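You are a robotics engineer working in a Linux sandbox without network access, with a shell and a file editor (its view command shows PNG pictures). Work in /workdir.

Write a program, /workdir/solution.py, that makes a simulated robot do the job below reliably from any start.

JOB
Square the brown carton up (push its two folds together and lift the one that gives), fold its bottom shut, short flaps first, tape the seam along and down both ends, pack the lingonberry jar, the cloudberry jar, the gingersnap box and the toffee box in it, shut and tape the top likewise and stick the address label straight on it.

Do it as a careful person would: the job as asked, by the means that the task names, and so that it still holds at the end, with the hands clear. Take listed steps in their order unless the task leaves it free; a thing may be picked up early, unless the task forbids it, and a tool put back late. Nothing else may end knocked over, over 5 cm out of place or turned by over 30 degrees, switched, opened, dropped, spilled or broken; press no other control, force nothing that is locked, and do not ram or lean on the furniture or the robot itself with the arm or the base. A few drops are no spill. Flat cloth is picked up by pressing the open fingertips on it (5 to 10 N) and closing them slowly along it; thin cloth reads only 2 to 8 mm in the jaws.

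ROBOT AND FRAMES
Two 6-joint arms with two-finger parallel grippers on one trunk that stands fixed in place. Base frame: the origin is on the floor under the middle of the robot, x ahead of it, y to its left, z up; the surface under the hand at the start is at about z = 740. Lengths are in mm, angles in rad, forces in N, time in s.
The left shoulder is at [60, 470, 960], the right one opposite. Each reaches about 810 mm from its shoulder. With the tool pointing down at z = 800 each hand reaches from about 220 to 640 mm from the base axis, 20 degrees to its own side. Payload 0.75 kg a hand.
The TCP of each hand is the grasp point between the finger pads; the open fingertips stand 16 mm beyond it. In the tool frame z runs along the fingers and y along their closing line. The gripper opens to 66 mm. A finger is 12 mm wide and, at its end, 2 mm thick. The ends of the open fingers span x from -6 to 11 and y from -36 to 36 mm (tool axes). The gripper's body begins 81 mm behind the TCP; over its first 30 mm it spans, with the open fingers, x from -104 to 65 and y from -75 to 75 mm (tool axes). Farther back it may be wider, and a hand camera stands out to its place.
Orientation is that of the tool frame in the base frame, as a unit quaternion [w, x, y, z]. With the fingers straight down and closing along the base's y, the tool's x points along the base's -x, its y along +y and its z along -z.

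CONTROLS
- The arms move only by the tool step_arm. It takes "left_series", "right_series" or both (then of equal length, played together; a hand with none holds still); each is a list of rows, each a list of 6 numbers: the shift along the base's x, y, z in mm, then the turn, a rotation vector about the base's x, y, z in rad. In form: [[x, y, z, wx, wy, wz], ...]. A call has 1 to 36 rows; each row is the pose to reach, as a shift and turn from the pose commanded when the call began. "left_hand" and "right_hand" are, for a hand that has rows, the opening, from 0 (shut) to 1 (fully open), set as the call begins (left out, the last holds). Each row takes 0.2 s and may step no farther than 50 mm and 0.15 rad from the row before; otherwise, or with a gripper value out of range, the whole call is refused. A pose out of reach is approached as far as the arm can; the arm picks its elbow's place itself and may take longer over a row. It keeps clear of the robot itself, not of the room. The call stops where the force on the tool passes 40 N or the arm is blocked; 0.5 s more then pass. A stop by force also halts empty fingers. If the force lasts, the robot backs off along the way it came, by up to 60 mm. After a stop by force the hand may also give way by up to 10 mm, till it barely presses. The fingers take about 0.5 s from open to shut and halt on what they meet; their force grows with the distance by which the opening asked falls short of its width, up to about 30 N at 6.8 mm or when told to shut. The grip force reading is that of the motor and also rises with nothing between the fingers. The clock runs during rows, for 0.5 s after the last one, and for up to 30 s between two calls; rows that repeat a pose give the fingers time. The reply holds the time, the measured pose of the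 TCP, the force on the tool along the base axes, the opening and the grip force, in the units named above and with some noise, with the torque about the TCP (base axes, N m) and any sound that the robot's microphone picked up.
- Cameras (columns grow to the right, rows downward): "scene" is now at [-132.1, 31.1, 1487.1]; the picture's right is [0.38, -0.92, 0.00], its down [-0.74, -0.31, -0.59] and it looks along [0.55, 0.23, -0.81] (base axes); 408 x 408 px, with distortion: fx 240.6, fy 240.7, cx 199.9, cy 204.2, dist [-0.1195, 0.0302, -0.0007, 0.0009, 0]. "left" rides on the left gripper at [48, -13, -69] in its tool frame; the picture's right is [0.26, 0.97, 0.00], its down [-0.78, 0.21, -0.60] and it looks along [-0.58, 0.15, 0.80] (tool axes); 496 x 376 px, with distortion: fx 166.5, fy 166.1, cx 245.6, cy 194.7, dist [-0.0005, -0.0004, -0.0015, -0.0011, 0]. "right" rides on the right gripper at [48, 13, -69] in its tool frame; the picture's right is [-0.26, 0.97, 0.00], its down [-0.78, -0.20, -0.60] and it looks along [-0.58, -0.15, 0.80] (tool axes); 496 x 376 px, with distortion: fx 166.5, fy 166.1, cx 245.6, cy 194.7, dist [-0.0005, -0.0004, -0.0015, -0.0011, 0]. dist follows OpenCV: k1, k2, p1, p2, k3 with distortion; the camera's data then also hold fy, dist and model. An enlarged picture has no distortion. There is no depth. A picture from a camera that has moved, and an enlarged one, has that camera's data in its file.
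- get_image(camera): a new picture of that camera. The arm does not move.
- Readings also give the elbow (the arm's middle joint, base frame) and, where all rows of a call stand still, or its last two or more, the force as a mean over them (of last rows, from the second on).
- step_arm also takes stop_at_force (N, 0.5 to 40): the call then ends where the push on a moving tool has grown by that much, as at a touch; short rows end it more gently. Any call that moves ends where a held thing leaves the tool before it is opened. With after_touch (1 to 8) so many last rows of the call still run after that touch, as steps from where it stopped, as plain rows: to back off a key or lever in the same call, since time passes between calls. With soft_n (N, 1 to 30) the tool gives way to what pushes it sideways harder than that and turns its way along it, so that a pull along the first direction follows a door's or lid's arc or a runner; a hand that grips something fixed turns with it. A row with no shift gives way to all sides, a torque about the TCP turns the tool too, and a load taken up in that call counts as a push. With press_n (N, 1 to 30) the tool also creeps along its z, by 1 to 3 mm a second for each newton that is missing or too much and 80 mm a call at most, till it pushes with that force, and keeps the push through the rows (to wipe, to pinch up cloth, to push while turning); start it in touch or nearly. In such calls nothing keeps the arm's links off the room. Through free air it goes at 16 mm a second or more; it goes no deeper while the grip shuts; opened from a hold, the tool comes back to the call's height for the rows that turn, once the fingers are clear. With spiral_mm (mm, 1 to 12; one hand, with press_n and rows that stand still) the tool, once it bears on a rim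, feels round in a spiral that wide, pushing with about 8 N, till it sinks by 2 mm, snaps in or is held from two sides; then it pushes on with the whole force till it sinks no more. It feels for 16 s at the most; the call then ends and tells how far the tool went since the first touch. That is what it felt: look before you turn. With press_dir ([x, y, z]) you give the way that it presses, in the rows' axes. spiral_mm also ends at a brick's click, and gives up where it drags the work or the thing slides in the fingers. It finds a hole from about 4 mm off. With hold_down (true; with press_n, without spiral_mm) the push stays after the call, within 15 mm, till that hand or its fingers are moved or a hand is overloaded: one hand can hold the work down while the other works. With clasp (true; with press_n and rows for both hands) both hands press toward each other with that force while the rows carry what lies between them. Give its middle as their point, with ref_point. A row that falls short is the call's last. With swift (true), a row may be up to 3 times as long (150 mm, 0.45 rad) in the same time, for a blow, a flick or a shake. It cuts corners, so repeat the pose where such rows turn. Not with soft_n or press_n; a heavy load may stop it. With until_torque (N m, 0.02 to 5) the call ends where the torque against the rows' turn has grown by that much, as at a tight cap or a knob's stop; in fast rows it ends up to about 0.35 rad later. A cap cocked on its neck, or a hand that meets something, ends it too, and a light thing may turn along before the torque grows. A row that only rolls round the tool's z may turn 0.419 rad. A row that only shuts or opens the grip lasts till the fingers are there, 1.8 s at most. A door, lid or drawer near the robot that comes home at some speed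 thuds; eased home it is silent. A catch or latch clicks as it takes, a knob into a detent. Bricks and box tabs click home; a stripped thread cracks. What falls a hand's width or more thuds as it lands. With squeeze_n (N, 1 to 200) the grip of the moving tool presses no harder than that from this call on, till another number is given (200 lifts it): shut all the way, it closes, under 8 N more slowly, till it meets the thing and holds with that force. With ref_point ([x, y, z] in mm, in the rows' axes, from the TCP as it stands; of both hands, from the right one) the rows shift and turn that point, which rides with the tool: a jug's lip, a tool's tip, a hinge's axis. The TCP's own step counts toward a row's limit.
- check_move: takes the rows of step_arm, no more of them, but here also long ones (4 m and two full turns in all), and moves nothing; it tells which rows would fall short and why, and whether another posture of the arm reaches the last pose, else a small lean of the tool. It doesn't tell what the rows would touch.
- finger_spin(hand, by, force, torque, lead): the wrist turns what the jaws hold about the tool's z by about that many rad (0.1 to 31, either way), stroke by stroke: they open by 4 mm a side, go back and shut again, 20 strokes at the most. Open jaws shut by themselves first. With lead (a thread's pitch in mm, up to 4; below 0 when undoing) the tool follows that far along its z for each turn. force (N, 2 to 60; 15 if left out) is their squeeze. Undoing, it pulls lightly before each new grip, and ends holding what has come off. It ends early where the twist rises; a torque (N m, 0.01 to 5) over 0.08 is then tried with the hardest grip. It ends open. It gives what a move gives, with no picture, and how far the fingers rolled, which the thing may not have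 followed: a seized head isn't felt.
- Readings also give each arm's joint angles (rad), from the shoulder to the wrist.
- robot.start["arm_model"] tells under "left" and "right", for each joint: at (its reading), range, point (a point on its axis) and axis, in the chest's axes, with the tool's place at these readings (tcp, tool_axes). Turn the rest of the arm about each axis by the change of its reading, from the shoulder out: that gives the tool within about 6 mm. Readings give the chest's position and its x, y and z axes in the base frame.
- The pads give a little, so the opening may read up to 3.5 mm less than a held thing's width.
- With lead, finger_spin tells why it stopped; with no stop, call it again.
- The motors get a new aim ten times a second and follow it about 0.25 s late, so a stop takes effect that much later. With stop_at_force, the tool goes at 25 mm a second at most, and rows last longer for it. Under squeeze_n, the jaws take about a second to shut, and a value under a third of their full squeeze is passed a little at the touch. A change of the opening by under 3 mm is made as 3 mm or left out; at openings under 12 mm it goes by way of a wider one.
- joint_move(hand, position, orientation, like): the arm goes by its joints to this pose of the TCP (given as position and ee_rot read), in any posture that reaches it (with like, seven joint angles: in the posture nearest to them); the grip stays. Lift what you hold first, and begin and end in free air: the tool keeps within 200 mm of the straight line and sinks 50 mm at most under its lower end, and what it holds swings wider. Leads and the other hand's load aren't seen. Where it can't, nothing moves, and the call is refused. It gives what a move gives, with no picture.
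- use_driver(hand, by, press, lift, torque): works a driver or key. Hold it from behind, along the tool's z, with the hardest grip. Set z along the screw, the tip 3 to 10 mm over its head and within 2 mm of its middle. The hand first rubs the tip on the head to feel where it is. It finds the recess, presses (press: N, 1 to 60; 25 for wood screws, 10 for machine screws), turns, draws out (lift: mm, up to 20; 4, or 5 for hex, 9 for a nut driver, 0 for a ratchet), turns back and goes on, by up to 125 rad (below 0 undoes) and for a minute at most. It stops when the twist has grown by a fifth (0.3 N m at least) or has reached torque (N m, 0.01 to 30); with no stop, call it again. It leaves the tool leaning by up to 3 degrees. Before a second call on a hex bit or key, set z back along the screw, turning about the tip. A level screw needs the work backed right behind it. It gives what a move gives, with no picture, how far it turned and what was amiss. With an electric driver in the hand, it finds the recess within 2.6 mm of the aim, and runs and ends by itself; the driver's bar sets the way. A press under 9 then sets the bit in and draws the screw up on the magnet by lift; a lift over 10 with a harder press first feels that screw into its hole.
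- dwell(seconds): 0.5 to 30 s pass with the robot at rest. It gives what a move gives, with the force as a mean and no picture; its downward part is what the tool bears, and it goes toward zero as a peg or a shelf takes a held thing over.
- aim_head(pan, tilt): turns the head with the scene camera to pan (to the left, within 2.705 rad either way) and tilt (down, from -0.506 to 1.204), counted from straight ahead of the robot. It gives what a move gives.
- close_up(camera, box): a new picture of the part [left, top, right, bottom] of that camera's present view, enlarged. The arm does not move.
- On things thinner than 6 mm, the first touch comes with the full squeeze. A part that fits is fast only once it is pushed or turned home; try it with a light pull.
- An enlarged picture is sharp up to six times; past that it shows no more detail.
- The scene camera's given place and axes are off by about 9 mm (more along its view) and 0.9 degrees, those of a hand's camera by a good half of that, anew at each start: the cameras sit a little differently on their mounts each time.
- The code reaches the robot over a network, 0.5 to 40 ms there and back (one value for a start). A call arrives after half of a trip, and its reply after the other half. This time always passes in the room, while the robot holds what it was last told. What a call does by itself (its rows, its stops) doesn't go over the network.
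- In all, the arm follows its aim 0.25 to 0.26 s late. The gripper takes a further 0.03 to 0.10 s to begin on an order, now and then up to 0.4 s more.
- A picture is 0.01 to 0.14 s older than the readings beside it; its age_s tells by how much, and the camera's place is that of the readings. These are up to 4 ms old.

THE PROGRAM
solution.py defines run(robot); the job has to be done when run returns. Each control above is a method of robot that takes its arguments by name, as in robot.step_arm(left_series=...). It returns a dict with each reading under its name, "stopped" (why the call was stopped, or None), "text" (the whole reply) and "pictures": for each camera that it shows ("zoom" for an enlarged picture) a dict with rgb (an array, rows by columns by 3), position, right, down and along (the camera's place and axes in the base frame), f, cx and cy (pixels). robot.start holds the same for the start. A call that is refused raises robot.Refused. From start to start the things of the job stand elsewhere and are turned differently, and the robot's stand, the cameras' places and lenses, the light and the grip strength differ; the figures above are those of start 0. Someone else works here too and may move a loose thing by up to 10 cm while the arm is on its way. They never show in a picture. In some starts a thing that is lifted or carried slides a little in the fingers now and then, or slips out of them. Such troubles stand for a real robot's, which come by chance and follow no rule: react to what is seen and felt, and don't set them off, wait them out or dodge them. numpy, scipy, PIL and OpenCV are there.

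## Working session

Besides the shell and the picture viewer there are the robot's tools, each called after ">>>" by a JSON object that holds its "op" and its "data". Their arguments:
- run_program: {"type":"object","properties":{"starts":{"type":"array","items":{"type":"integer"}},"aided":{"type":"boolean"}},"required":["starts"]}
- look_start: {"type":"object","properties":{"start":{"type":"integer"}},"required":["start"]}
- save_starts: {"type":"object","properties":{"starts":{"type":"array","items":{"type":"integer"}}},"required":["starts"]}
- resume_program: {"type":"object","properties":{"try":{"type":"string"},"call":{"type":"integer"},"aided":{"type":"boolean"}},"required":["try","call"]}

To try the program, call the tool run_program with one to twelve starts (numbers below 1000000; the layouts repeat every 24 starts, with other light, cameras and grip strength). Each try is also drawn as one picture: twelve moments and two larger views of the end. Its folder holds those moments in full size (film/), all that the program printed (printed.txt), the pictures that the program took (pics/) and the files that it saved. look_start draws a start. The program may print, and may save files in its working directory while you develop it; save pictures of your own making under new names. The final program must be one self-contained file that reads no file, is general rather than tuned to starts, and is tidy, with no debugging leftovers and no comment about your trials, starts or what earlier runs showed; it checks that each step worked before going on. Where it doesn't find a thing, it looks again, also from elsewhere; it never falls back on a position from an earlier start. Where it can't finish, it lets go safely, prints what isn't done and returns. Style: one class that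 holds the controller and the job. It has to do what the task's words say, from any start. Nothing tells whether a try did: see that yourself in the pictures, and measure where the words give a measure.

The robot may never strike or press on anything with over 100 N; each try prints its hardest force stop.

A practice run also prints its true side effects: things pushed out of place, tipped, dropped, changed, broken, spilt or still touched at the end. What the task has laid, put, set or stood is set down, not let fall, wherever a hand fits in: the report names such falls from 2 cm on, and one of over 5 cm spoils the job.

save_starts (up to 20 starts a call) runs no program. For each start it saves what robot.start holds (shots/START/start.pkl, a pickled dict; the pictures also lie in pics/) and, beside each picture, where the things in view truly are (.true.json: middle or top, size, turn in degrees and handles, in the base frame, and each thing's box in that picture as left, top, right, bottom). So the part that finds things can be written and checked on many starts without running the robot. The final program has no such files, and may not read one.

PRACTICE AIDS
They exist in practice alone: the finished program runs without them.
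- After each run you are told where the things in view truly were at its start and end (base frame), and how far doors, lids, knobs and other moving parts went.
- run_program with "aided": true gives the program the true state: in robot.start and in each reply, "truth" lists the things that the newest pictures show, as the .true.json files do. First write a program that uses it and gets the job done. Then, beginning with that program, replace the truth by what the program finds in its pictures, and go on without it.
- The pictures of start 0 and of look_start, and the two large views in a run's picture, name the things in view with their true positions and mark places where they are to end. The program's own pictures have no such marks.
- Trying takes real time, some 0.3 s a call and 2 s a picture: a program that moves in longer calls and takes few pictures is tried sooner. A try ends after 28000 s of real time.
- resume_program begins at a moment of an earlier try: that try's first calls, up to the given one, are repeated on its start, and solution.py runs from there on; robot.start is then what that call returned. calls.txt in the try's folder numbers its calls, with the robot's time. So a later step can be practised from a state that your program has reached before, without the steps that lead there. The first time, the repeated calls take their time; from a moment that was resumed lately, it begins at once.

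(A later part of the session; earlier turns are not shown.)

```bash
cd /workdir/dev; cat c0_geom.py c1_motion.py
```

```text
import itertools
import math
import re

import cv2
import numpy as np
from scipy.optimize import least_squares
from scipy.spatial.transform import Rotation

HANDS = ('left', 'right')
SIDE = {'left': -1, 'right': 1}
OTHER = {'left': 'right', 'right': 'left'}
TABLE = 740.0
ITEMS = ('gingersnap box', 'toffee box', 'lingonberry jar', 'cloudberry jar')
UP = np.array([0.0, 0.0, 1.0])
DOWN = np.diag([-1.0, 1.0, -1.0])
FLANGE = np.array([[0.0, 0.0, 1.0], [0.0, 1.0, 0.0], [-1.0, 0.0, 0.0]])
JOINT_RANGE = np.array([[-3.054, 3.054], [-1.815, 1.221], [0.035, 3.106],
                        [-3.054, 3.054], [-1.832, 2.199], [-3.054, 3.054]])
TIP = 16.0                                  # fingertips beyond the TCP
TOE, HEEL = (-0.5, 0, TIP), (10.0, 0, TIP)  # the corners of their ends; the heel is on the camera's side


class Failed(Exception):
    """A step of the job can't be done."""


def vec(*values):
    return np.array(values, float)


def unit(v):
    return np.asarray(v, float) / np.linalg.norm(v)


def turn(rotvec):
    return cv2.Rodrigues(np.asarray(rotvec, float))[0]


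def turn_of(matrix):
    return Rotation.from_matrix(matrix).as_rotvec()


def about(axis, degrees):
    """Rotation matrices about a coordinate axis, for one angle or many."""
    angle = np.radians(degrees)
    i, j = (axis + 1) % 3, (axis + 2) % 3
    m = np.zeros(np.shape(angle) + (3, 3))
    m[..., axis, axis] = 1
    m[..., i, i] = m[..., j, j] = np.cos(angle)
    m[..., j, i] = np.sin(angle)
    m[..., i, j] = -m[..., j, i]
    return m


def rx(degrees):
    return about(0, degrees)


def ry(degrees):
    return about(1, degrees)


def rz(degrees):
    return about(2, degrees)


def cos(degrees):
    return math.cos(math.radians(degrees))


def sin(degrees):
    return math.sin(math.radians(degrees))


def bearing(v):
    return math.degrees(math.atan2(v[1], v[0]))


def wrap(degrees, period=360.0):
    return (degrees + period / 2) % period - period / 2


def tool(heading, dip=90.0, roll=0.0):
    """Tool axes for fingers that point along a heading, `dip` degrees below level.
    At roll 0 the jaws close sideways and the hand's camera is underneath."""
    return rz(heading) @ ry(dip - 90) @ DOWN @ rz(roll)


def reaching(point, axes, spot):
    """The tool pose that puts its `spot` (tool axes) at a point."""
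    return point - axes @ np.asarray(spot, float), axes


def raised(pose, by):
    return pose[0] + by * UP, pose[1]


def backed(pose, by):
    return pose[0] - by * pose[1][:, 2], pose[1]


def within(frame, pose):
    """A pose that is given in a frame (origin, axes), in the base frame."""
    return frame[0] + frame[1] @ pose[0], frame[1] @ pose[1]


def relative(frame, pose):
    return frame[1].T @ (pose[0] - frame[0]), frame[1].T @ pose[1]


def carrier(thing, grasp):
    """The tool pose that brings a held thing, which lies at `grasp` in the tool's frame, to a pose."""
    axes = thing[1] @ grasp[1].T
    return thing[0] - axes @ grasp[0], axes


def between(a, b, part):
    return a[0] + part * (b[0] - a[0]), turn(part * turn_of(b[1] @ a[1].T)) @ a[1]


def shoulder_of(hand):
    return vec(60, -470 * SIDE[hand], 960)


def arm_frames(hand, q):
    """Elbow, wrist, the axes of upper arm, forearm and rolled forearm, and the tool's axes."""
    a, side = np.degrees(q), SIDE[hand]
    upper = rz(side * a[..., 0]) @ ry(a[..., 1])
    fore = upper @ ry(a[..., 2] - 90)
    rolled = fore @ rx(side * a[..., 3])
    elbow = shoulder_of(hand) + upper @ vec(60, 0, 300)
    return elbow, elbow + 300 * fore[..., 0], upper, fore, rolled, rolled @ ry(a[..., 4]) @ rx(side * a[..., 5]) @ FLANGE


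def forward(hand, q):
    _, wrist, _, _, _, axes = arm_frames(hand, q)
    return wrist + 200 * axes[..., 2], axes


def inverse(hand, position, axes, bend):
    """Joint angles for tool poses, with the wrist bent to the side `bend`, and how far (in mm) they are from a limit."""
    w = position - 200 * axes[..., 2] - shoulder_of(hand)
    upper, crank, length = math.hypot(60, 300), math.atan2(60, 300), np.linalg.norm(w, axis=-1)
    span = np.clip(length, 50, upper + 299.9)
    yaw = np.arctan2(w[..., 1], w[..., 0])
    q2 = (np.arctan2(np.hypot(w[..., 0], w[..., 1]), w[..., 2]) - crank
          - np.arccos((upper**2 + span**2 - 9e4) / (2 * upper * span)))
    q3 = math.pi + crank - np.arccos((upper**2 + 9e4 - span**2) / (600 * upper))
    m = np.swapaxes(rz(np.degrees(yaw)) @ ry(np.degrees(q2 + q3) - 90), -1, -2) @ axes @ FLANGE.T
    q = np.stack([SIDE[hand] * yaw, q2, q3, SIDE[hand] * np.arctan2(bend * m[..., 1, 0], -bend * m[..., 2, 0]),
                  bend * np.arccos(np.clip(m[..., 0, 0], -1, 1)),
                  SIDE[hand] * np.arctan2(bend * m[..., 0, 1], bend * m[..., 0, 2])], axis=-1)
    free = np.minimum(q - JOINT_RANGE[:, 0], JOINT_RANGE[:, 1] - q).min(axis=-1)
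    return q, np.minimum(upper + 286 - length, 150 * np.minimum(free - 0.06, np.abs(q[..., 4]) - 0.1))


def subdivide(paths, stride, swing):
    """Poses along straight lines through each hand's poses, the hands in step: positions and axes."""
    length = max(len(p) for p in paths.values())
    lines = {}
    for hand, path in paths.items():
        path = list(path) + [path[-1]] * (length + (length == 1) - len(path))
        p, r = np.array([x[0] for x in path]), np.array([x[1] for x in path])
        lines[hand] = p, r, np.diff(p, axis=0), turn_of(r[1:] @ np.swapaxes(r[:-1], 1, 2))
    counts = np.max([np.maximum(np.linalg.norm(d, axis=1) / stride, np.linalg.norm(w, axis=1) / swing)
                     for _, _, d, w in lines.values()], axis=0)
    counts = np.maximum(1, np.ceil(counts - 1e-6)).astype(int)
    leg = np.r_[0, np.repeat(np.arange(len(counts)), counts)]
    part = np.concatenate([[0]] + [np.arange(1, n + 1) / n for n in counts])[:, None]
    return {h: (p[leg] + d[leg] * part, Rotation.from_rotvec(w[leg] * part).as_matrix() @ r[leg])
            for h, (p, r, d, w) in lines.items()}


def joint_axes(hand, q):
    """A point on each joint's axis, and the axes' directions."""
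    elbow, wrist, upper, fore, rolled, axes = arm_frames(hand, q)
    side, shoulder = SIDE[hand], shoulder_of(hand)
    return (np.array([shoulder, shoulder, elbow, wrist, wrist, wrist]),
            np.array([side * UP, upper[:, 1], upper[:, 1], side * fore[:, 0], rolled[:, 1], side * axes[:, 2]]))


def joint_torques(pivots, directions, point, force):
    """The torque (N m) of a force at a point about each joint."""
    return (np.cross(point - pivots, force) * directions).sum(axis=1) / 1000


def arm_weight(hand, q):
    pivots, directions = joint_axes(hand, q)
    shoulder, elbow, wrist = pivots[1:4]
    masses = ((0.8, shoulder + 0.7 * (elbow - shoulder), 1), (0.75, elbow + 0.6 * (wrist - elbow), 2),
              (0.72, wrist + forward(hand, q)[1] @ vec(-8, 0, 90), 5))
    return sum(joint_torques(pivots, directions, at, -9.81 * mass * UP) * (np.arange(6) <= link) for mass, at, link in masses)


def block(low, high):
    """A box as its middle, axes and half sizes."""
    low, high = vec(*low), vec(*high)
    return (low + high) / 2, np.eye(3), np.abs(high - low) / 2


def placed(frame, boxes):
    return [(*within(frame, b), b[2]) for b in boxes]


def skin(boxes, step):
    """Points on the faces of boxes."""
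    points = []
    for middle, axes, half in boxes:
        grid = np.stack(np.meshgrid(*[np.linspace(-1, 1, 2 + int(2 * h / step)) for h in half]), -1).reshape(-1, 3)
        points.append(middle + (grid[np.abs(grid).max(axis=1) > 0.999] * half) @ axes.T)
    return np.concatenate(points)


def gaps(points, boxes, far=60.0):
    """For each set of points its least distance from the boxes, below zero inside them."""
    least = np.full(len(points), far)
    low, high = points.min(axis=1), points.max(axis=1)
    for middle, axes, half in boxes:
        extent = np.abs(axes) @ half + far
        near = ((low < middle + extent) & (high > middle - extent)).all(axis=1)
        if near.any():
            d = np.abs((points[near] - middle) @ axes) - half
            outside = np.maximum(d, 0)
            distance = np.sqrt(np.einsum('ijk,ijk->ij', outside, outside))
            distance += np.minimum(np.maximum(np.maximum(d[..., 0], d[..., 1]), d[..., 2]), 0)
            least[near] = np.minimum(least[near], distance.min(axis=1))
    return least


def project(view, points):
    p = np.atleast_2d(points) - view['position']
    depth = np.maximum(p @ view['along'], 1e-3)
    x, y = p @ view['right'] / depth, p @ view['down'] / depth
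    if 'dist' in view:
        k1, k2, p1, p2, k3 = view['dist']
        r2 = np.minimum(x * x + y * y, 4.0)
        gain = 1 + r2 * (k1 + r2 * (k2 + r2 * k3))
        x, y = (x * gain + 2 * p1 * x * y + p2 * (r2 + 2 * x * x),
                y * gain + p1 * (r2 + 2 * y * y) + 2 * p2 * x * y)
    return np.column_stack([view['f'] * x + view['cx'], view.get('fy', view['f']) * y + view['cy']])


def rays(view, pixels):
    pixels = np.atleast_2d(np.asarray(pixels, float))
    n = (pixels - (view['cx'], view['cy'])) / (view['f'], view.get('fy', view['f']))
    if 'dist' in view:
        n = cv2.undistortPoints(n[:, None, :], np.eye(3), np.asarray(view['dist'], float))[:, 0, :]
    d = n[:, :1] * view['right'] + n[:, 1:] * view['down'] + view['along']
    return d / np.linalg.norm(d, axis=1, keepdims=True)


def on_level(view, pixels, z):
    d = rays(view, pixels)
    return view['position'] + d * ((z - view['position'][2]) / d[:, 2])[:, None]


def displaced(view, position, rotation):
    """The same picture, taken from `position` by the camera turned by `rotation`."""
    return {**view, 'position': position, **{k: rotation @ view[k] for k in ('right', 'down', 'along')}}


def resample(view, points):
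    """The picture's colours at a grid of points."""
    pixels = np.clip(project(view, points.reshape(-1, 3)), -50, 5000).astype(np.float32)
    return cv2.remap(view['rgb'], pixels.reshape(*points.shape[:2], 2), None, cv2.INTER_LINEAR)

class Motion:
    SAG = vec(0, -3.9, -1.8, -12, -3, 0) / 1000           # rad for each N m of the arm's weight
    RUB = vec(2.4, 9.0, 8.3, 2.8, 4.1, 3.1) / 1000        # rad that a joint trails its command
    GIVE = vec(4, 4, 6, 37, 37, 60) / 1000                # rad for each N m of a load
    RUB_LOADED = vec(0, 1.5, 0, 0, 0, 0) / 1000           # and more for each N m

    def init_motion(self, robot):
        self.robot = robot
        self.reading = robot.start
        self.joint_error = {h: np.zeros(6) for h in HANDS}
        self.mount_error = {c: np.zeros(6) for c in HANDS + ('scene',)}
        self.aim, self.sent, self.slack, self.trim, self.push = {}, {}, {}, {}, {}
        self.grasp = None
        self.opening = {h: 66.0 for h in HANDS}
        self.held = {h: [] for h in HANDS}
        self.world, self.things, self.wood = {}, {}, {}
        for hand in HANDS:
            self.restart(hand)
            self.resync(hand)

    # ------------------------------------------------------------------ arms

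    def call(self, name, **arguments):
        reply = getattr(self.robot, name)(**arguments)
        if 'left_position' in reply:
            self.reading = reply
        return reply

    def heard(self):
        return ' '.join(line for line in self.reading['text'].splitlines() if line.startswith('heard'))

    def read_joints(self, hand):
        return np.delete(np.array(self.reading[hand + '_joint angles'], float), 2)

    def joints(self, hand):
        return self.read_joints(hand) + self.joint_error[hand]

    def pose(self, hand):
        return forward(hand, self.joints(hand))

    def aimed(self, hand):
        return forward(hand, self.aim[hand])

    def width(self, hand):
        return self.reading[hand + '_gripper_width']

    def restart(self, hand):
        """Take the arm's present pose as the commanded one."""
        self.aim[hand] = self.joints(hand)
        self.sent[hand] = self.read_joints(hand)
        self.slack[hand] = np.zeros(6)
        self.trim[hand] = np.zeros(6)
        self.push[hand] = np.zeros(3)

    def resync(self, hand):
        """In free air: reckon the commanded pose anew from the reading."""
        self.aim[hand] = self.joints(hand)
        self.trim[hand] = np.zeros(6)
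        self.sent[hand] = self.order(hand, self.aim[hand])

    def order(self, hand, q):
        """The joint command that brings the soft, rubbing joints to the true angles q, and makes them push there."""
        self.slack[hand] = np.clip(self.slack[hand] + (q - self.aim[hand]) / 0.002, -1, 1)
        self.trim[hand] = self.trim[hand] * np.exp(-np.abs(q - self.aim[hand]) / 0.08)
        self.aim[hand] = q
        weight = arm_weight(hand, q)
        rubbing = self.slack[hand] * (self.RUB + self.RUB_LOADED * np.abs(weight))
        pose, axes = forward(hand, q), joint_axes(hand, q)
        if hand == 'right' and self.grasp is not None:
            gun = within(pose, self.grasp)
            load = joint_torques(*axes, gun[0], 3.0 * UP) + joint_torques(*axes, gun[0] + gun[1] @ ROLLER, self.push[hand])
        else:
            load = joint_torques(*axes, pose[0] + TIP * pose[1][:, 2], self.push[hand])
        return q - self.joint_error[hand] + self.SAG * weight + self.GIVE * load + rubbing + self.trim[hand]

    def send(self, orders, grips=None, **options):
        """Play lists of joint commands; says whether the arms went through without a stop."""
        hands = list(orders)
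        self.opening.update(grips or {})
        last = {h: self.sent[h] for h in hands}
        rows = []
        for step in zip(*orders.values()):
            step = dict(zip(hands, step))
            parts = max(self.row_count(h, last[h], step[h]) for h in hands)
            rows += [{h: last[h] + (step[h] - last[h]) * (k + 1) / parts for h in hands} for k in range(parts)]
            last = step
        while rows:
            series = {h: [] for h in hands}
            begin = {h: forward(h, self.sent[h]) for h in hands}
            count = 0
            for row in rows[:36]:
                poses = {h: forward(h, row[h]) for h in hands}
                turns = {h: turn_of(poses[h][1] @ begin[h][1].T) for h in hands}
                if max(np.linalg.norm(t) for t in turns.values()) > 2.8:
                    break
                for h in hands:
                    series[h].append([float(v) for v in (*(poses[h][0] - begin[h][0]), *turns[h])])
                count += 1
            arguments = {h + '_series': series[h] for h in hands}
            arguments.update({h + '_hand': float(np.clip(w / 66.0, 0, 1)) for h, w in (grips or {}).items()})
            if self.call('step_arm', **arguments, **options)['stopped']:
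                for h in hands:
                    self.restart(h)
                return False
            self.sent.update(rows[count - 1])
            rows = rows[count:]
            short = [h for h in hands if re.search(rf'{h} hand out of reach.*row {count}\b', self.reading['text'])]
            for h in short:
                self.resync(h)
            if short:
                return False
        return True

    @staticmethod
    def row_count(hand, q0, q1):
        p, r = forward(hand, np.linspace(q0, q1, 7))
        turns = turn_of(r[1:] @ np.swapaxes(r[:-1], 1, 2))
        return max(1, math.ceil(6 * max(np.linalg.norm(np.diff(p, axis=0), axis=1).max() / 46,
                                        np.linalg.norm(turns, axis=1).max() / 0.138)))

    def play(self, tracks, grips=None, rest=0, push=None, **options):
        """Play lists of true joint angles, one list a hand; the shorter list waits at its end.
        On the way the hands' pushes (N) change to those given."""
        length = max(len(t) for t in tracks.values()) + rest
        orders = {h: [] for h in tracks}
        for hand, track in tracks.items():
            for i, force in enumerate(np.linspace(self.push[hand], (push or {}).get(hand, self.push[hand]), length + 1)[1:]):
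                self.push[hand] = force
                orders[hand].append(self.order(hand, track[min(i, len(track) - 1)]))
        return self.send(orders, grips, **options)

    def trace(self, paths, stride=20.0, swing=0.09):
        """Joint tracks along straight lines through poses (position, axes), the hands in step."""
        tracks = {}
        for hand, poses in subdivide({h: [self.aimed(h), *p] for h, p in paths.items()}, stride, swing).items():
            track, room = inverse(hand, *poses, np.sign(self.aim[hand][4]))
            if room[1:].min() < min(-11, room[0] - 1) or np.abs(np.diff(track, axis=0)).max() > 1.2:
                raise Failed(f'the {hand} hand cannot reach {np.round(paths[hand][-1][0])}')
            tracks[hand] = list(track[1:])
        return tracks

    def follow(self, paths, stride=20.0, swing=0.09, grips=None, **options):
        return self.play(self.trace(paths, stride, swing), grips, **options)

    def move(self, hand, position, axes=None, grip=None, **options):
        axes = self.aimed(hand)[1] if axes is None else axes
        return self.follow({hand: [(position, axes)]}, grips=None if grip is None else {hand: grip}, **options)

    def shift(self, hand, by, **options):
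        return self.move(hand, self.aimed(hand)[0] + by, **options)

    def grip(self, grips, rows=3, **options):
        return self.send({h: [self.sent[h]] * rows for h in grips}, grips, **options)

    def lag(self, hand):
        """How far the TCP is behind its aim."""
        return self.aimed(hand)[0] - self.pose(hand)[0]

    def take_in(self, hand, part):
        """In free air: put a part of the lag down to the commanded pose, which is known only by reckoning."""
        position, axes = forward(hand, self.sent[hand])
        self.sent[hand] = inverse(hand, position - part * self.lag(hand), axes, np.sign(self.sent[hand][4]))[0]

    def settle(self, *hands, within=1.5):
        """In free air: take out what is left between aim and reading."""
        for _ in range(2):
            orders = {}
            for h in hands:
                miss = self.aim[h] - self.joints(h)
                if np.linalg.norm(self.lag(h)) > within or np.abs(miss).max() > 0.015 * within:
                    moving = np.abs(miss) > 0.002
                    self.trim[h] = self.trim[h] + np.where(moving, 0.8 * miss, 0)
                    self.slack[h] = np.where(moving, np.sign(miss), self.slack[h])
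                    orders[h] = list(np.linspace(self.sent[h], self.order(h, self.aim[h]), 5)[1:])
            if orders:
                self.send(orders)

    # --------------------------------------------------------------- cameras

    def corrected(self, camera, picture, q=None, joint_error=None, mount=None):
        """A picture with its camera's true place."""
        mount = self.mount_error[camera] if mount is None else mount
        if camera == 'scene':
            axes = np.column_stack([picture['right'], picture['down'], picture['along']])
            return displaced(picture, picture['position'] + axes @ mount[:3], axes @ turn(mount[3:]) @ axes.T)
        q = self.read_joints(camera) if q is None else q
        joint_error = self.joint_error[camera] if joint_error is None else joint_error
        (p0, r0), (p1, r1) = forward(camera, q), forward(camera, q + joint_error)
        return displaced(picture, p1 + r1 @ (r0.T @ (picture['position'] - p0) + mount[:3]), r1 @ turn(mount[3:]) @ r0.T)

    def picture(self, camera):
        return self.call('get_image', camera=camera)['pictures'][camera]

    def enlarged(self, camera, box):
        return self.call('close_up', camera=camera, box=[int(round(v)) for v in box])['pictures']['zoom']
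```

```bash
cd /workdir/dev; cat c3_plan.py c4_shape.py | head -c 29500
```

```text
class Planner:
    BODY = [block((-300, -640, 0), (178, 640, 838))] + [block((-90, y - 110, 800), (135, y + 110, 1000)) for y in (-470, 470)]
    PALM = [block((-38, -76, -101), (19, 76, -76)), block((-115, -22, -141), (-38, 22, -95)),
            block((19, -30, -92), (65, 30, -72)), block((-32, -38, -137), (24, 38, -101)),
            block((-28, -30, -225), (28, 30, -137))]
    PALM_SKIN = skin(PALM, 26)
    FOREARM = skin([block((-30, -32, -28), (290, 32, 28))], 45)

    # -------------------------------------------------------------- planning

    @staticmethod
    def finger_points(opening):
        """Points on the fingers, and which of them belong to the tips."""
        points = []
        for z in (16, 4, -8, -21, -34, -48, -62, -76):
            low, high = np.interp(z, (-57, 16), (-27, -2)), np.interp(z, (-57, 16), (27, 11))
            for y in (opening / 2, min(76, opening / 2 + 3 + 0.466 * (16 - z))):
                points += [(x, s * y, z) for x in (low, high) for s in (1, -1)]
        points = np.array(points)
        return points, points[:, 2] > -25

    def arm_boxes(self, hand, q, opening=None, held=None):
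        elbow, _, upper, fore, _, _ = arm_frames(hand, q)
        half = (self.opening[hand] if opening is None else opening) / 2
        fingers = [block((-13, -half - 14, -10), (16, half + 14, 16)), block((-27, -half - 38, -76), (27, half + 38, -10))]
        return (placed(forward(hand, q), self.PALM + fingers + (self.held[hand] if held is None else held))
                + placed((elbow, fore), [block((-35, -35, -32), (300, 35, 32))])
                + placed((shoulder_of(hand), upper), [block((-35, -50, 0), (80, 50, 330))]))

    def obstacles(self, *without):
        return self.BODY + [b for name, boxes in self.world.items() if name not in without for b in boxes]

    def clearance(self, hand, track, avoid, touch=None, opening=None, held=None):
        """The arm's least distance from the boxes and the table at each posture.
        With `touch`, the fingertips and what they hold may meet those boxes and the table."""
        elbow, wrist, upper, fore, _, axes = arm_frames(hand, np.asarray(track))
        ahead = np.cross(upper[..., 1], UP)
        fingers, tips = self.finger_points(self.opening[hand] if opening is None else opening)
        held = self.held[hand] if held is None else held
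        ends = np.concatenate([fingers[tips]] + ([skin(held, 24)] if held else []))
        turned = np.swapaxes(axes, 1, 2)
        origin = (wrist + 200 * axes[..., 2])[:, None]
        body = origin + np.concatenate([fingers[~tips], self.PALM_SKIN]) @ turned
        ends = origin + ends @ turned
        forearm = elbow[:, None] + self.FOREARM @ np.swapaxes(fore, 1, 2)
        strict = avoid + list(touch or ())
        least = np.min([gaps(body, strict), gaps(forearm, strict), body[..., 2].min(axis=1) - TABLE,
                        gaps(ends, avoid), np.einsum('ij,ij->i', wrist - shoulder_of(hand), ahead) - 70], axis=0)
        if hand == 'right' and self.grasp is not None:      # the gun would swivel in a steep hand
            least = np.minimum(least, 300 * (0.66 - np.abs(axes[:, 2, 2])))
        return least if touch is not None else np.minimum(least, ends[..., 2].min(axis=1) - TABLE)

    def rate(self, paths, avoid, touch=None, openings=None, held=None, beat=-np.inf, bends=None):
        """How well the hands can follow their poses: the least room (mm) to limits and obstacles, and the tracks."""
        openings, held, score, tracks = openings or {}, held or {}, 40.0, {}
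        options = {}
        for hand, poses in subdivide(paths, 30, 0.17).items():
            options[hand] = []
            for bend in (bends[hand],) if bends else (1, -1):
                track, room = inverse(hand, *poses, bend)
                room = room.min() - 60 * max(0.0, np.abs(np.diff(track, axis=0)).max() - 0.5) - 4 * (bend < 0)
                options[hand].append((room, bend, track))
            score = min(score, max(options[hand])[0])
        for hand, found in options.items():
            if score <= beat:
                return score, None
            tracks[hand] = max(found)[2]
            score = min(score, self.clearance(hand, tracks[hand], avoid, touch, openings.get(hand), held.get(hand)).min())
        if len(tracks) == 2 and score > beat:
            for k in np.unique(np.linspace(0, len(tracks['left']) - 1, 6).astype(int)):
                right = self.arm_boxes('right', tracks['right'][k], openings.get('right'), held.get('right'))
                score = min(score, 12 + self.clearance('left', tracks['left'][k:k + 1], [], right, openings.get('left'), []).min())
        return score, tracks

    def choose(self, variants, avoid, touch=None, enough=20.0, beat=-np.inf, **options):
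        """The best of (key, paths) pairs, or the first with enough room: its room, key, paths and tracks.
        Hands that don't depend on each other come with their own (key, path) pairs; a tuple holds groups of variants."""
        best = (beat, None, None, None)
        if isinstance(variants, tuple):
            for group in variants:
                if best[0] < enough:
                    best = max(best, self.choose(group, avoid, touch, enough, best[0], **options), key=lambda b: b[0])
            return best
        if isinstance(variants, dict):
            found = {}
            for hand, own in variants.items():
                found[hand] = self.choose(((key, {hand: path}) for key, path in own), avoid, touch, enough, beat, **options)
                if found[hand][2] is None:
                    return best
            variants = [({h: f[1] for h, f in found.items()}, {h: f[2][h] for h, f in found.items()})]
        for key, paths in variants:
            score, tracks = self.rate(paths, avoid, touch, beat=best[0] + 0.5, **options)
            if score > best[0] + 0.5:
                best = (score, key, paths, tracks)
                if score >= enough:
                    break
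        return best

    def free_way(self, hand, goal, avoid, opening):
        """Postures from the arm's present one to `goal` between which it is clear of everything."""
        for margin, tries in ((28, 0), (16, 0), (20, 150), (8, 400)):
            way = self.search_way(hand, goal, avoid, opening, margin, tries)
            if way is not None:
                return way
        raise Failed(f'the {hand} arm finds no free way')

    def search_way(self, hand, goal, avoid, opening, margin, tries):
        start = self.aim[hand]
        ends = np.minimum(self.clearance(hand, [start, goal], avoid, opening=opening) - 1.5, margin)
        tips = forward(hand, np.array([start, goal]))[0]

        def clear(a, b):
            way = np.linspace(a, b, 2 + int(np.abs((b - a) * (1.3, 1.3, 1, 0.5, 0.6, 0.4)).sum() / 0.04))
            away = np.linalg.norm(forward(hand, way)[0][:, None] - tips, axis=2)
            need = np.minimum((ends + np.maximum(away - 15, 0) * margin / 200).min(axis=1), margin)
            for part in (slice(None, None, 5), slice(None)):
                if (self.clearance(hand, way[part], avoid, opening=opening) < need[part]).any():
                    return False
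            return True

        def exits(q):
            """Postures just above or behind one."""
            pose, found = forward(hand, q), [q]
            for up, back in ((50, 0), (0, 60), (60, 60), (130, 0), (130, 90), (220, 40)):
                near, room = inverse(hand, *raised(backed(pose, back), up), np.sign(q[4]))
                if room > 0 and np.abs(near - q).max() < 1.2:
                    found.append(near)
            found += [q + vec(0, -lift, 0, 0, 0, 0) for lift in (0.2, 0.45, 0.8) if q[1] - lift > -1.2]
            return [e for e in found if e is q or clear(q, e)]

        def length(way):
            return np.abs(np.diff(way, axis=0) * (1.3, 1.3, 1, 0.5, 0.6, 0.5)).max(axis=1).sum() + 0.03 * len(way)

        if clear(start, goal):
            return [goal]
        first, last = exits(start), exits(goal)
        for way in sorted(([start, a, b, goal] for a in first for b in last), key=length):
            if clear(way[1], way[2]):
                return way[1:]
        random = np.random.default_rng(1)
        for attempt in range(tries):
            a, b = first[random.integers(len(first))], last[random.integers(len(last))]
            middle = (a + b) / 2 + vec(0, -0.35, 0, 0, 0, 0) + random.normal(size=6) * (0.15 + attempt / 500)
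            middle = np.clip(middle, JOINT_RANGE[:, 0] + 0.2, JOINT_RANGE[:, 1] - 0.2)
            if self.clearance(hand, [middle], avoid, opening=opening)[0] > margin and clear(a, middle) and clear(middle, b):
                return [a, middle, b, goal]
        return None

    def sweep(self, hand, way, pace):
        """A track through postures, easing in and out."""
        way = np.array([self.aim[hand], *way])
        fine = np.concatenate([way[:1]] + [np.linspace(a, b, 25)[1:] for a, b in zip(way, way[1:])])
        p, r = forward(hand, fine)
        steps = np.max([np.linalg.norm(np.diff(p, axis=0), axis=1) / 42, np.abs(np.diff(fine, axis=0)).max(axis=1) / 0.14,
                        np.linalg.norm(turn_of(r[1:] @ np.swapaxes(r[:-1], 1, 2)), axis=1) / 0.125], axis=0)
        rows = np.r_[0, np.cumsum(steps + 1e-6)] / pace
        marks = np.r_[np.linspace(0, rows[-1], math.ceil(rows[-1]) + 1)[1:-1], rows[-1] - min(0.3, rows[-1] / 3), rows[-1]]
        return list(np.column_stack([np.interp(marks, rows, fine[:, j]) for j in range(6)]))

    def travel(self, goals, grips=None, pace=1.0, without=()):
        """Go to joint angles through free air, both arms at once where they keep clear of each other."""
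        if not goals:
            return
        grips = grips or {}
        avoid = self.obstacles(*without)
        widths = {**self.opening, **grips}
        if len(goals) == 2:
            tracks = {h: self.sweep(h, self.free_way(h, q, avoid, widths[h]), pace) for h, q in goals.items()}
            pairs = [[t[min(k, len(t) - 1)] for t in (tracks['left'], tracks['right'])]
                     for k in range(max(len(t) for t in tracks.values()))]
            apart = [self.clearance('left', [a], self.arm_boxes('right', b), opening=66)[0] for a, b in pairs]
            if min(apart) < min(25, apart[0] - 2, apart[-1] - 2):
                for hand in sorted(goals, key=lambda h: SIDE[h] * forward(h, goals[h])[0][1]):
                    self.travel({hand: goals[hand]}, {hand: grips[hand]} if hand in grips else None, pace, without)
                return
        else:
            tracks = {h: self.sweep(h, self.free_way(h, q, avoid + self.arm_boxes(OTHER[h], self.aim[OTHER[h]]), widths[h]), pace)
                      for h, q in goals.items()}
        if not self.play(tracks, grips):
            raise Failed('an arm met something on its way')
        for hand, q in goals.items():
            if np.abs(self.joints(hand) - q).max() > 0.15:
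                self.resync(hand)
                raise Failed(f'the {hand} arm did not get where it was sent')
            if not self.held[hand]:
                self.take_in(hand, 0.8 if np.linalg.norm(self.lag(hand)) > 3 else 0.25)

    def posture(self, hand, pose):
        (q, room), (flipped, other) = inverse(hand, *pose, 1), inverse(hand, *pose, -1)
        if max(room, other) < 0:
            raise Failed(f'the {hand} hand cannot reach {np.round(pose[0])}')
        return q if room > 0 else flipped

    def park(self, *hands, pace=1.0):
        goals = {h: self.posture(h, (vec(300, -520 * SIDE[h], 1090), DOWN)) for h in hands}
        goals = {h: q for h, q in goals.items() if np.abs(q - self.aim[h]).max() > 0.05}
        self.travel(goals, pace=pace)


CARD = 3.5
SIZES = dict(zip(ITEMS, (vec(85, 50, 40), vec(70, 45, 35), vec(52, 52, 66), vec(52, 52, 66))))
SIDES = ('near', 'right', 'far', 'left')
END = 103.5                                 # from the carton's middle to the outside of an end wall
BOTTOM_UP, UPRIGHT = 175.0, 108.0           # height of the shut end above the table
ROLLER, ROLLER_RADIUS = vec(141.5, -50.5, 0), 12.0
FIRST, LAST = 154.0, -172.0                 # where the roller begins and ends on the carton's outline
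SPLAYED = vec(-58, 0, -58, 0)                # where the flaps rest while the carton is packed
TAPING = {'left': 1, 'right': -1}           # the sides to which the wrists are bent
GUN_HEIGHT = 29.0                           # of its middle plane when it lies on its side
GUN = [block((-153, -29, -18), (-14, -7, 18)), block((-14, -16, -27), (94, 33, 29)), block((16, -46, -27), (64, 63, 29)),
       block((-2, -34, -27), (82, 51, 29)), block((70, -45, -29), (135, -20, 29)), block((128, -63, -29), (154, -26, 29))]
GUN_PINCH = (vec(-38, -18, -4), tool(180))  # the hand on the handle, its camera toward the nose
GUN_GRASP = relative(GUN_PINCH, (np.zeros(3), np.eye(3)))


def lying_carton(x, y, yaw, lean=90.0, shut=False):
    """The carton on a long wall whose middle is at x, y; its `upper` end faces the robot."""
    floor = (vec(x, y, TABLE), rz(yaw))
    return {'floor': floor, 'frame': within(floor, (vec(70 * cos(lean), 0, CARD + 70 * sin(lean)), rx(90))), 'lean': lean,
            'upper': np.zeros(4), 'lower': np.full(4, 90.0 * shut), 'top': None}


def yaw_of(frame):
    return bearing(frame[1][:, 0])


def squared(flat):
    return lying_carton(*flat['floor'][0][:2], yaw_of(flat['floor']))


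def item_boxes(name, frame):
    x, y, z = SIZES[name] / 2
    if 'jar' in name:
        return placed(frame, [(np.zeros(3), rz(a), vec(x, 0.42 * y, z)) for a in (0, 45, 90, 135)])
    return placed(frame, [block((-x, -y, -z), (x, y, z))])


def standing_carton(x, y, yaw, top, upper=(0, 0, 0, 0), lean=90.0):
    floor = (vec(x, y, TABLE), rz(yaw))
    return {'floor': floor, 'frame': raised(floor, top - 54), 'lean': lean, 'upper': vec(*upper),
            'lower': np.full(4, 90.0 * (top == UPRIGHT)), 'top': top}


def carton_panels(carton):
    """Walls and flaps as boxes, by side and part."""
    slant = 70 * vec(cos(carton['lean']), sin(carton['lean']), 0)
    panels = {}
    for k, side in enumerate(SIDES):
        long, way = k % 2 == 0, 1 if k in (1, 2) else -1
        half, height = (100, 50.5) if long else (70, 47.0)
        wall = within(carton['frame'], (way * (slant if long else vec(100, 0, 0)),
                                        rz(180 * (k // 2) + (0 if long else carton['lean']))))
        panels[side, 'wall'] = placed(wall, [block((-half, -CARD, -height), (half, 0, height))])[0]
        for part, way in (('upper', 1), ('lower', -1)):
            hinge = within(wall, (way * height * UP, rx(-way * carton[part][k])))
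            panels[side, part] = placed(hinge, [block((2.5 - half, -CARD, 0), (half - 2.5, 0, 70 * way))])[0]
    return panels


def carton_boxes(carton, *without):
    """The carton's panels, but for the upper flaps of the sides named."""
    return [b for (side, part), b in carton_panels(carton).items() if part != 'upper' or side not in without]


def on_floor(carton, poses):
    """A list of {hand: pose} in the carton's floor frame as a path for each hand."""
    return {h: [within(carton['floor'], p[h]) for p in poses] for h in poses[0]}


def lifted(poses, by):
    return {h: raised(p, by) for h, p in poses.items()}


def facing(hand, dip, skew=0.0, roll=0.0):
    """Tool axes, in the carton's floor frame, of a hand that points at the carton from its own end."""
    return tool(90 + 90 * SIDE[hand] + skew, dip, roll)


def carried(carton, goal, lift):
    """The carton's frames on the way to a goal frame, with its lowest edge `lift` above the table."""
    corners = (skin(carton_boxes(carton), 500) - carton['frame'][0]) @ carton['frame'][1]
    frames = [between(carton['frame'], goal, part) for part in np.linspace(0, 1, 9)]
    return [carton['frame'], *[(vec(*p[:2], TABLE + lift - (corners @ r[2]).min()), r) for p, r in frames], goal]


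def outline(top, way):
    """The roller's middle, and the outward normal, `way` mm from the middle of the seam, over the edge and down the end."""
    flat, radius = END - 6, ROLLER_RADIUS + 5
    angle = np.clip((abs(way) - flat) / radius, 0, math.pi / 2)
    normal = vec(np.sign(way) * math.sin(angle), 0, math.cos(angle))
    down = max(0.0, abs(way) - flat - radius * math.pi / 2)
    return vec(np.clip(way, -flat, flat), 0, top - 5 - down) + radius * normal, normal


def leading(axes, normal, spots):
    """Of the tool's spots the one that first meets a face with this normal."""
    return min(spots, key=lambda s: normal @ axes @ vec(*s))


def span(frames, carton):
    """Points on the carton at each of its frames."""
    points = (skin(carton_boxes(carton), 45) - carton['frame'][0]) @ carton['frame'][1]
    return np.array([p + points @ r.T for p, r in frames])


class Moves:
    # ------------------------------------------------- the hands at the carton
    # Poses are in the carton's floor frame: x along it to the right, y away from the robot, z up from the table.

    @staticmethod
    def at_fold(hand, lean, squeeze, shove, across, dip, skew):
        """The left fingertips stop the left fold, and the right ones push the right fold up along its arc, while both
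        shove the carton to the right. Past square, it rocks up on its right lower edge between them."""
        rock = np.interp(lean, (108, 150), (0, 34))
        along, out = (vec(cos(a), 0, sin(a)) for a in (lean - rock, lean - rock + 90))
        if hand == 'left':
            dip = np.interp(lean, (30, 80, 90, 112, 150), (dip, 42, 42, 37, 15))
            point = vec(min(0, 1.3 * squeeze) - np.interp(lean, (45, 88), (200, 202)), 0, 10.5 * cos(dip))
            if lean > 88:
                point = 200 * vec(-cos(rock), 0, sin(rock)) + 11 * along + 0.5 * out + 4 * UP
        else:
            dip, skew = np.interp(lean, (10, 30), (dip, 55)), np.interp(lean, (20, 80), (skew, 0))
            point = 140 * along + vec(-squeeze, 0, 2)
            if lean > 88:
                point = np.interp(lean, (115, 135), (140, 130)) * along + 3 * out + 4 * UP
        return reaching(vec(100 + np.interp(lean, (30, 80), (0, shove)), across, 0) + point, facing(hand, dip, -SIDE[hand] * skew), TOE)

    @staticmethod
    def on_flat(hand, x, dip, skew):
        return reaching(vec(x, 0, np.interp(x, (-100, 40), (7, 12))), facing(hand, dip, skew), HEEL)

    @staticmethod
    def at_short_flap(hand, top, angle, skew):
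        """The upper finger of the open hand on a short flap; the lower one stays outside the wall."""
        dip, radius = np.interp(angle, (90, 135, 145), (58, 66, 70)), np.interp(angle, (90, 105), (52, 50))
        side = SIDE[hand]
        axes = facing(hand, dip, skew, 90 * side)
        normal = vec(side * cos(angle), 0, sin(angle))
        point = vec(side * (100 - radius * sin(angle)), 0, top - 7 + radius * cos(angle)) + CARD * normal
        return reaching(point, axes, leading(axes, normal, [(5, y * np.sign(axes[2, 1]), TIP) for y in (33, 35)]))

    @staticmethod
    def at_long_flap(hand, top, angle, radius, side, skew, dip, inside=False):
        """The shut hand on the near flap (side -1) or on the far one."""
        axes = facing(hand, dip, skew * side * SIDE[hand])
        normal = vec(0, side * cos(angle), sin(angle))
        point = vec(SIDE[hand] * np.interp(angle, (45, 80), (0, 8)), side * (70 - radius * sin(angle)), top - CARD + radius * cos(angle))
        corners = [(x, y, TIP) for x in (TOE[0], HEEL[0]) for y in (-3, 3)]
        if inside:
            return reaching(point, axes, leading(axes, -normal, corners))
        return reaching(point + CARD * normal, axes, leading(axes, normal, corners))

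    @staticmethod
    def on_top(top, height, x, y, skew, dip):
        """The open left hand on the shut flaps."""
        return reaching(vec(x, y, top + height), facing('left', dip, skew), HEEL)

    @staticmethod
    def at_seam(grasp, top, way, lean, off=0.0, y=0.0):
        """The right hand with the gun's roller `off` the carton's outline; at lean 0 the gun's nose points down."""
        middle, normal = outline(top, way)
        axes = np.column_stack([(sin(lean), 0, -cos(lean)), (cos(lean), 0, sin(lean)), (0, -1, 0)])
        return carrier((middle + off * normal + vec(0, y, 0) - axes @ ROLLER, axes), grasp)

    @staticmethod
    def at_end_wall(hand, squeeze, roll, tilt):
        """In the carton's own frame: the fingertips on an end wall, near the shut bottom."""
        side = SIDE[hand]
        axes = facing(hand, 0, 0, -side * roll) @ ry(tilt)
        return reaching(vec(side * (END - squeeze), -48, 24), axes, leading(axes, vec(side, 0, 0), [TOE, HEEL]))

    # ------------------------------------------------------------ the variants

    @staticmethod
    def ways_of_each(carton, keys, poses):
        """For each hand its variants: poses(hand, *key) in the carton's floor frame, entered from above."""
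        def ways(hand):
            for key in keys[hand]:
                path = [within(carton['floor'], p) for p in poses(hand, *key)]
                yield key, [raised(path[0], 55), *path]
        return {h: ways(h) for h in keys}

    def drag_ways(self, carton, goal):
        """Fingertips press on the flat carton and drag it; it takes both hands to turn it."""
        frames = [relative(carton['floor'], between(carton['floor'], goal['floor'], t)) for t in np.linspace(0, 1, 5)]
        spots = {'left': -40, 'right': 160} if abs(yaw_of(frames[-1])) > 1 else {'right': 80}
        keys = {h: [(x, d, s) for d in (70, 55, 45) for s in (0, 25, 50, -25)] for h, x in spots.items()}
        return self.ways_of_each(carton, keys, lambda h, *key: [within(f, self.on_flat(h, *key)) for f in frames])

    def square_ways(self, carton, shove):
        keys = {h: [(a, d, s) for d in dips for s in (0, 20, 38) for a in (0, -25, 25)] for h, dips in (('left', (62, 66)), ('right', (55, 62)))}
        stations = ((2, -10), (10, 8), (30, 5), (80, 2), (110, 0), (130, 0), (148, 0))
        return self.ways_of_each(carton, keys, lambda h, *key: [self.at_fold(h, *s, shove, *key) for s in stations])

    def short_flap_ways(self, carton):
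        return self.ways_of_each(carton, dict.fromkeys(HANDS, ((0,), (12,), (-12,), (-22,))),
                                 lambda h, skew: [self.at_short_flap(h, carton['top'], a, skew) for a in (-25, 30, 90, 135, 160)])

    def long_flap_ways(self, carton, splay=False):
        """Each hand takes one long flap, to fold it in or to bend it out of the way."""
        def poses(hand, side, *key):
            start = min(0, carton['upper'][1 + side]) - 22
            arc = [(a, 55) for a in (20, -30, -70, -110)] if splay else [(start, 88), (start, 58), (0, 55), (45, 55), (95, 42)]
            return [self.at_long_flap(hand, carton['top'], *station, side, *key, splay) for station in arc]
        return tuple(self.ways_of_each(carton, {h: [(way * SIDE[h], s, d) for d in (50, 60) for s in (25, 12, 0, -12)] for h in HANDS}, poses)
                     for way in (1, -1))

    def first_end_ways(self, carton, grasp):
        top = carton['top']
        for lean in (-45, -30, -15):
            gun = [self.at_seam(grasp, top, *p) for p in ((FIRST, lean, 25), (FIRST, lean), (124, lean), (95, -15), (25, -5))]
            for hold in ((-12, 0, 0, 45), (-12, 0, 0, 37), (-12, 0, 15, 37)):
                yield (lean, hold), on_floor(carton, [{'left': self.on_top(top, 0, *hold), 'right': g} for g in gun])

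    def last_end_way(self, carton, grasp, avoid):
        """The room, the gun's lean and the left hand's hold for the left end, where the arms cross."""
        top, walls, gun = carton['top'], carton_boxes(carton), placed(grasp, GUN)
        holds = list(itertools.product((10, -30), (0, 35), (-10, 15, -30, 35, -50), (45, 55, 35, 65)))
        poses = [within(carton['floor'], self.on_top(top, -6, *hold)) for hold in holds]
        left, reach = inverse('left', *map(np.array, zip(*poses)), TAPING['left'])
        reach = np.minimum(reach, self.clearance('left', left, avoid, walls, 66, []) - 4) + 10
        best = (-np.inf, None, None)
        for lean in (65, 75, 56, 85, 48):
            path = [within(carton['floor'], self.at_seam(grasp, top, *p)) for p in ((-125, lean, 12), (LAST + 12, lean, 12), (LAST, lean))]
            right, room = inverse('right', *map(np.array, zip(*path)), TAPING['right'])
            room = min(room.min(), self.clearance('right', right, avoid, walls, 22, gun).min()) - 6 * (lean < 50)
            if room > best[0]:
                apart = self.clearance('left', left, [], self.arm_boxes('right', right[1], 22, gun), 66, []) - 4
                rooms = np.minimum(np.minimum(apart, reach), room)
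                k = np.argmax(rooms + 0.05 * np.minimum(apart, 50))
                best = max(best, (rooms[k], lean, holds[k]), key=lambda b: b[0])
        return best

    def pinch_ways(self, carton, goal):
        """A hand pinches a flap and carries the carton to its goal."""
        frames = carried(carton, goal['frame'], 12)
        panels = carton_panels(carton)
        pinches = [(h, 2, 0, facing(h, dip)) for h in HANDS[::-1] for dip in (70, 55, 85)]
        if carton['top'] is None:
            pinches = [(h, 2 - SIDE[h], across * SIDE[h], rx(-90) @ tool(90, dip)) for h in HANDS[::-1]
                       for dip, across in ((48, -13), (35, 5), (25, 25))] + pinches
        for key, (hand, k, across, axes) in enumerate(pinches):
            pinch = within(relative(carton['frame'], panels[SIDES[k], 'upper']), (vec(across, 0, 18), rz(-90 * k) @ axes))
            path = [within(f, pinch) for f in frames]
            yield key, {hand: [backed(path[0], 46), *path, raised(path[-1], 50)]}

    def roll_over_ways(self, carton, goal):
        """The hands clasp the carton by its ends and roll it away from the robot onto its side."""
        frames = carried(carton, (goal['frame'][0], goal['frame'][1] @ rx(180)), 10)

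        def ways(hand):
            for key in [(roll, tilt) for tilt in (0, 12, -12, 24, -24) for roll in (60, 90, 30)]:
                loose = self.at_end_wall(hand, -22, *key)
                path = [within(frames[0], loose), *[within(f, self.at_end_wall(hand, 0, *key)) for f in frames], within(frames[-1], loose)]
                yield key, [raised(path[0], 40), *path, raised(path[-1], 40)]
        return {h: ways(h) for h in HANDS}

    @staticmethod
    def gun_ways(gun, grasp=GUN_GRASP):
        """The right hand takes the lying gun by its handle and rolls it up on its tape, so that it can't swivel."""
        for skew in (0, -6, 6, -12, 12):
            for way in (-1, 1):
                skewed = relative((np.zeros(3), rz(-skew)), grasp)
                path = [carrier((vec(*gun[0][:2], TABLE + (63 if way < 0 else 50) * sin(a) + GUN_HEIGHT * cos(a)), gun[1] @ rx(-way * a)),
                                grasp if a else skewed) for a in (0, 15, 30, 45, 58)]
                yield (skew, way), {'right': [raised(path[0], 70), *path, raised(path[-1], 130)]}

    @staticmethod
    def item_grasp(name, dip):
        """The tool's pose in an item's frame."""
        return vec(0, 0, SIZES[name][2] / 2 - (12 if 'jar' in name else 11)), tool(0, dip)

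    def item_ways(self, hand, name, frame, dips):
        """Down onto an item, or onto its place, from above."""
        toward = bearing(frame[0] - shoulder_of(hand))
        yaws = toward + np.arange(0, 360, 30) if 'jar' in name else yaw_of(frame) + vec(0, 180)
        for dip in dips:
            for yaw in sorted(yaws, key=lambda a: abs(wrap(a - toward))):
                pose = within((frame[0], rz(yaw)), self.item_grasp(name, dip))
                yield dip, {hand: [raised(pose, 75), pose]}

    def packing_ways(self, name, dips=(78, 85, 70, 62)):
        """The jars go in the middle, and the boxes at the ends, where the hand has to lean inward with them."""
        half, end = SIZES[name] / 2, 1 - 2 * (ITEMS.index(name) % 2)
        for dip, heading in itertools.product(dips, (90, -90)):
            if 'jar' in name:
                frames = [(vec(0, y * end, 5 + half[2]), rz(heading)) for y in (32, 30)]
            else:
                frames = [within((vec(x * end, y * np.sign(heading), 8), ry(-lean * end)), (vec(end * half[1], 0, half[2]), rz(heading)))
                          for x, lean in ((42, 22), (39, 22), (41, 26), (38, 18)) for y in (60 - half[0], 50 - half[0])]
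            for frame in frames:
                frame = within(self.carton['floor'], frame)
                pose = within(frame, self.item_grasp(name, dip))
                yield (dip, frame), {'right': [raised(pose, 185), raised(pose, 60), pose]}

    # -------------------------------------------------------------- the places

    def foot_room(self, carton, frames, without=()):
        """How far the carton keeps from other things at these frames."""
        return gaps(span(frames, carton), self.obstacles('carton', *without)).min()

    @staticmethod
    def best_of(candidates, tests, enough):
        """The first candidate that has enough room in all tests, else the one with the most: its room and itself."""
        best = (-12.0, None)
        for candidate in candidates:
            room = np.inf
            for test in tests:
                room = min(room, test(candidate, best[0] + 1))
                if room <= best[0] + 1.5:
                    break
            else:
                best = (room, candidate)
  
```

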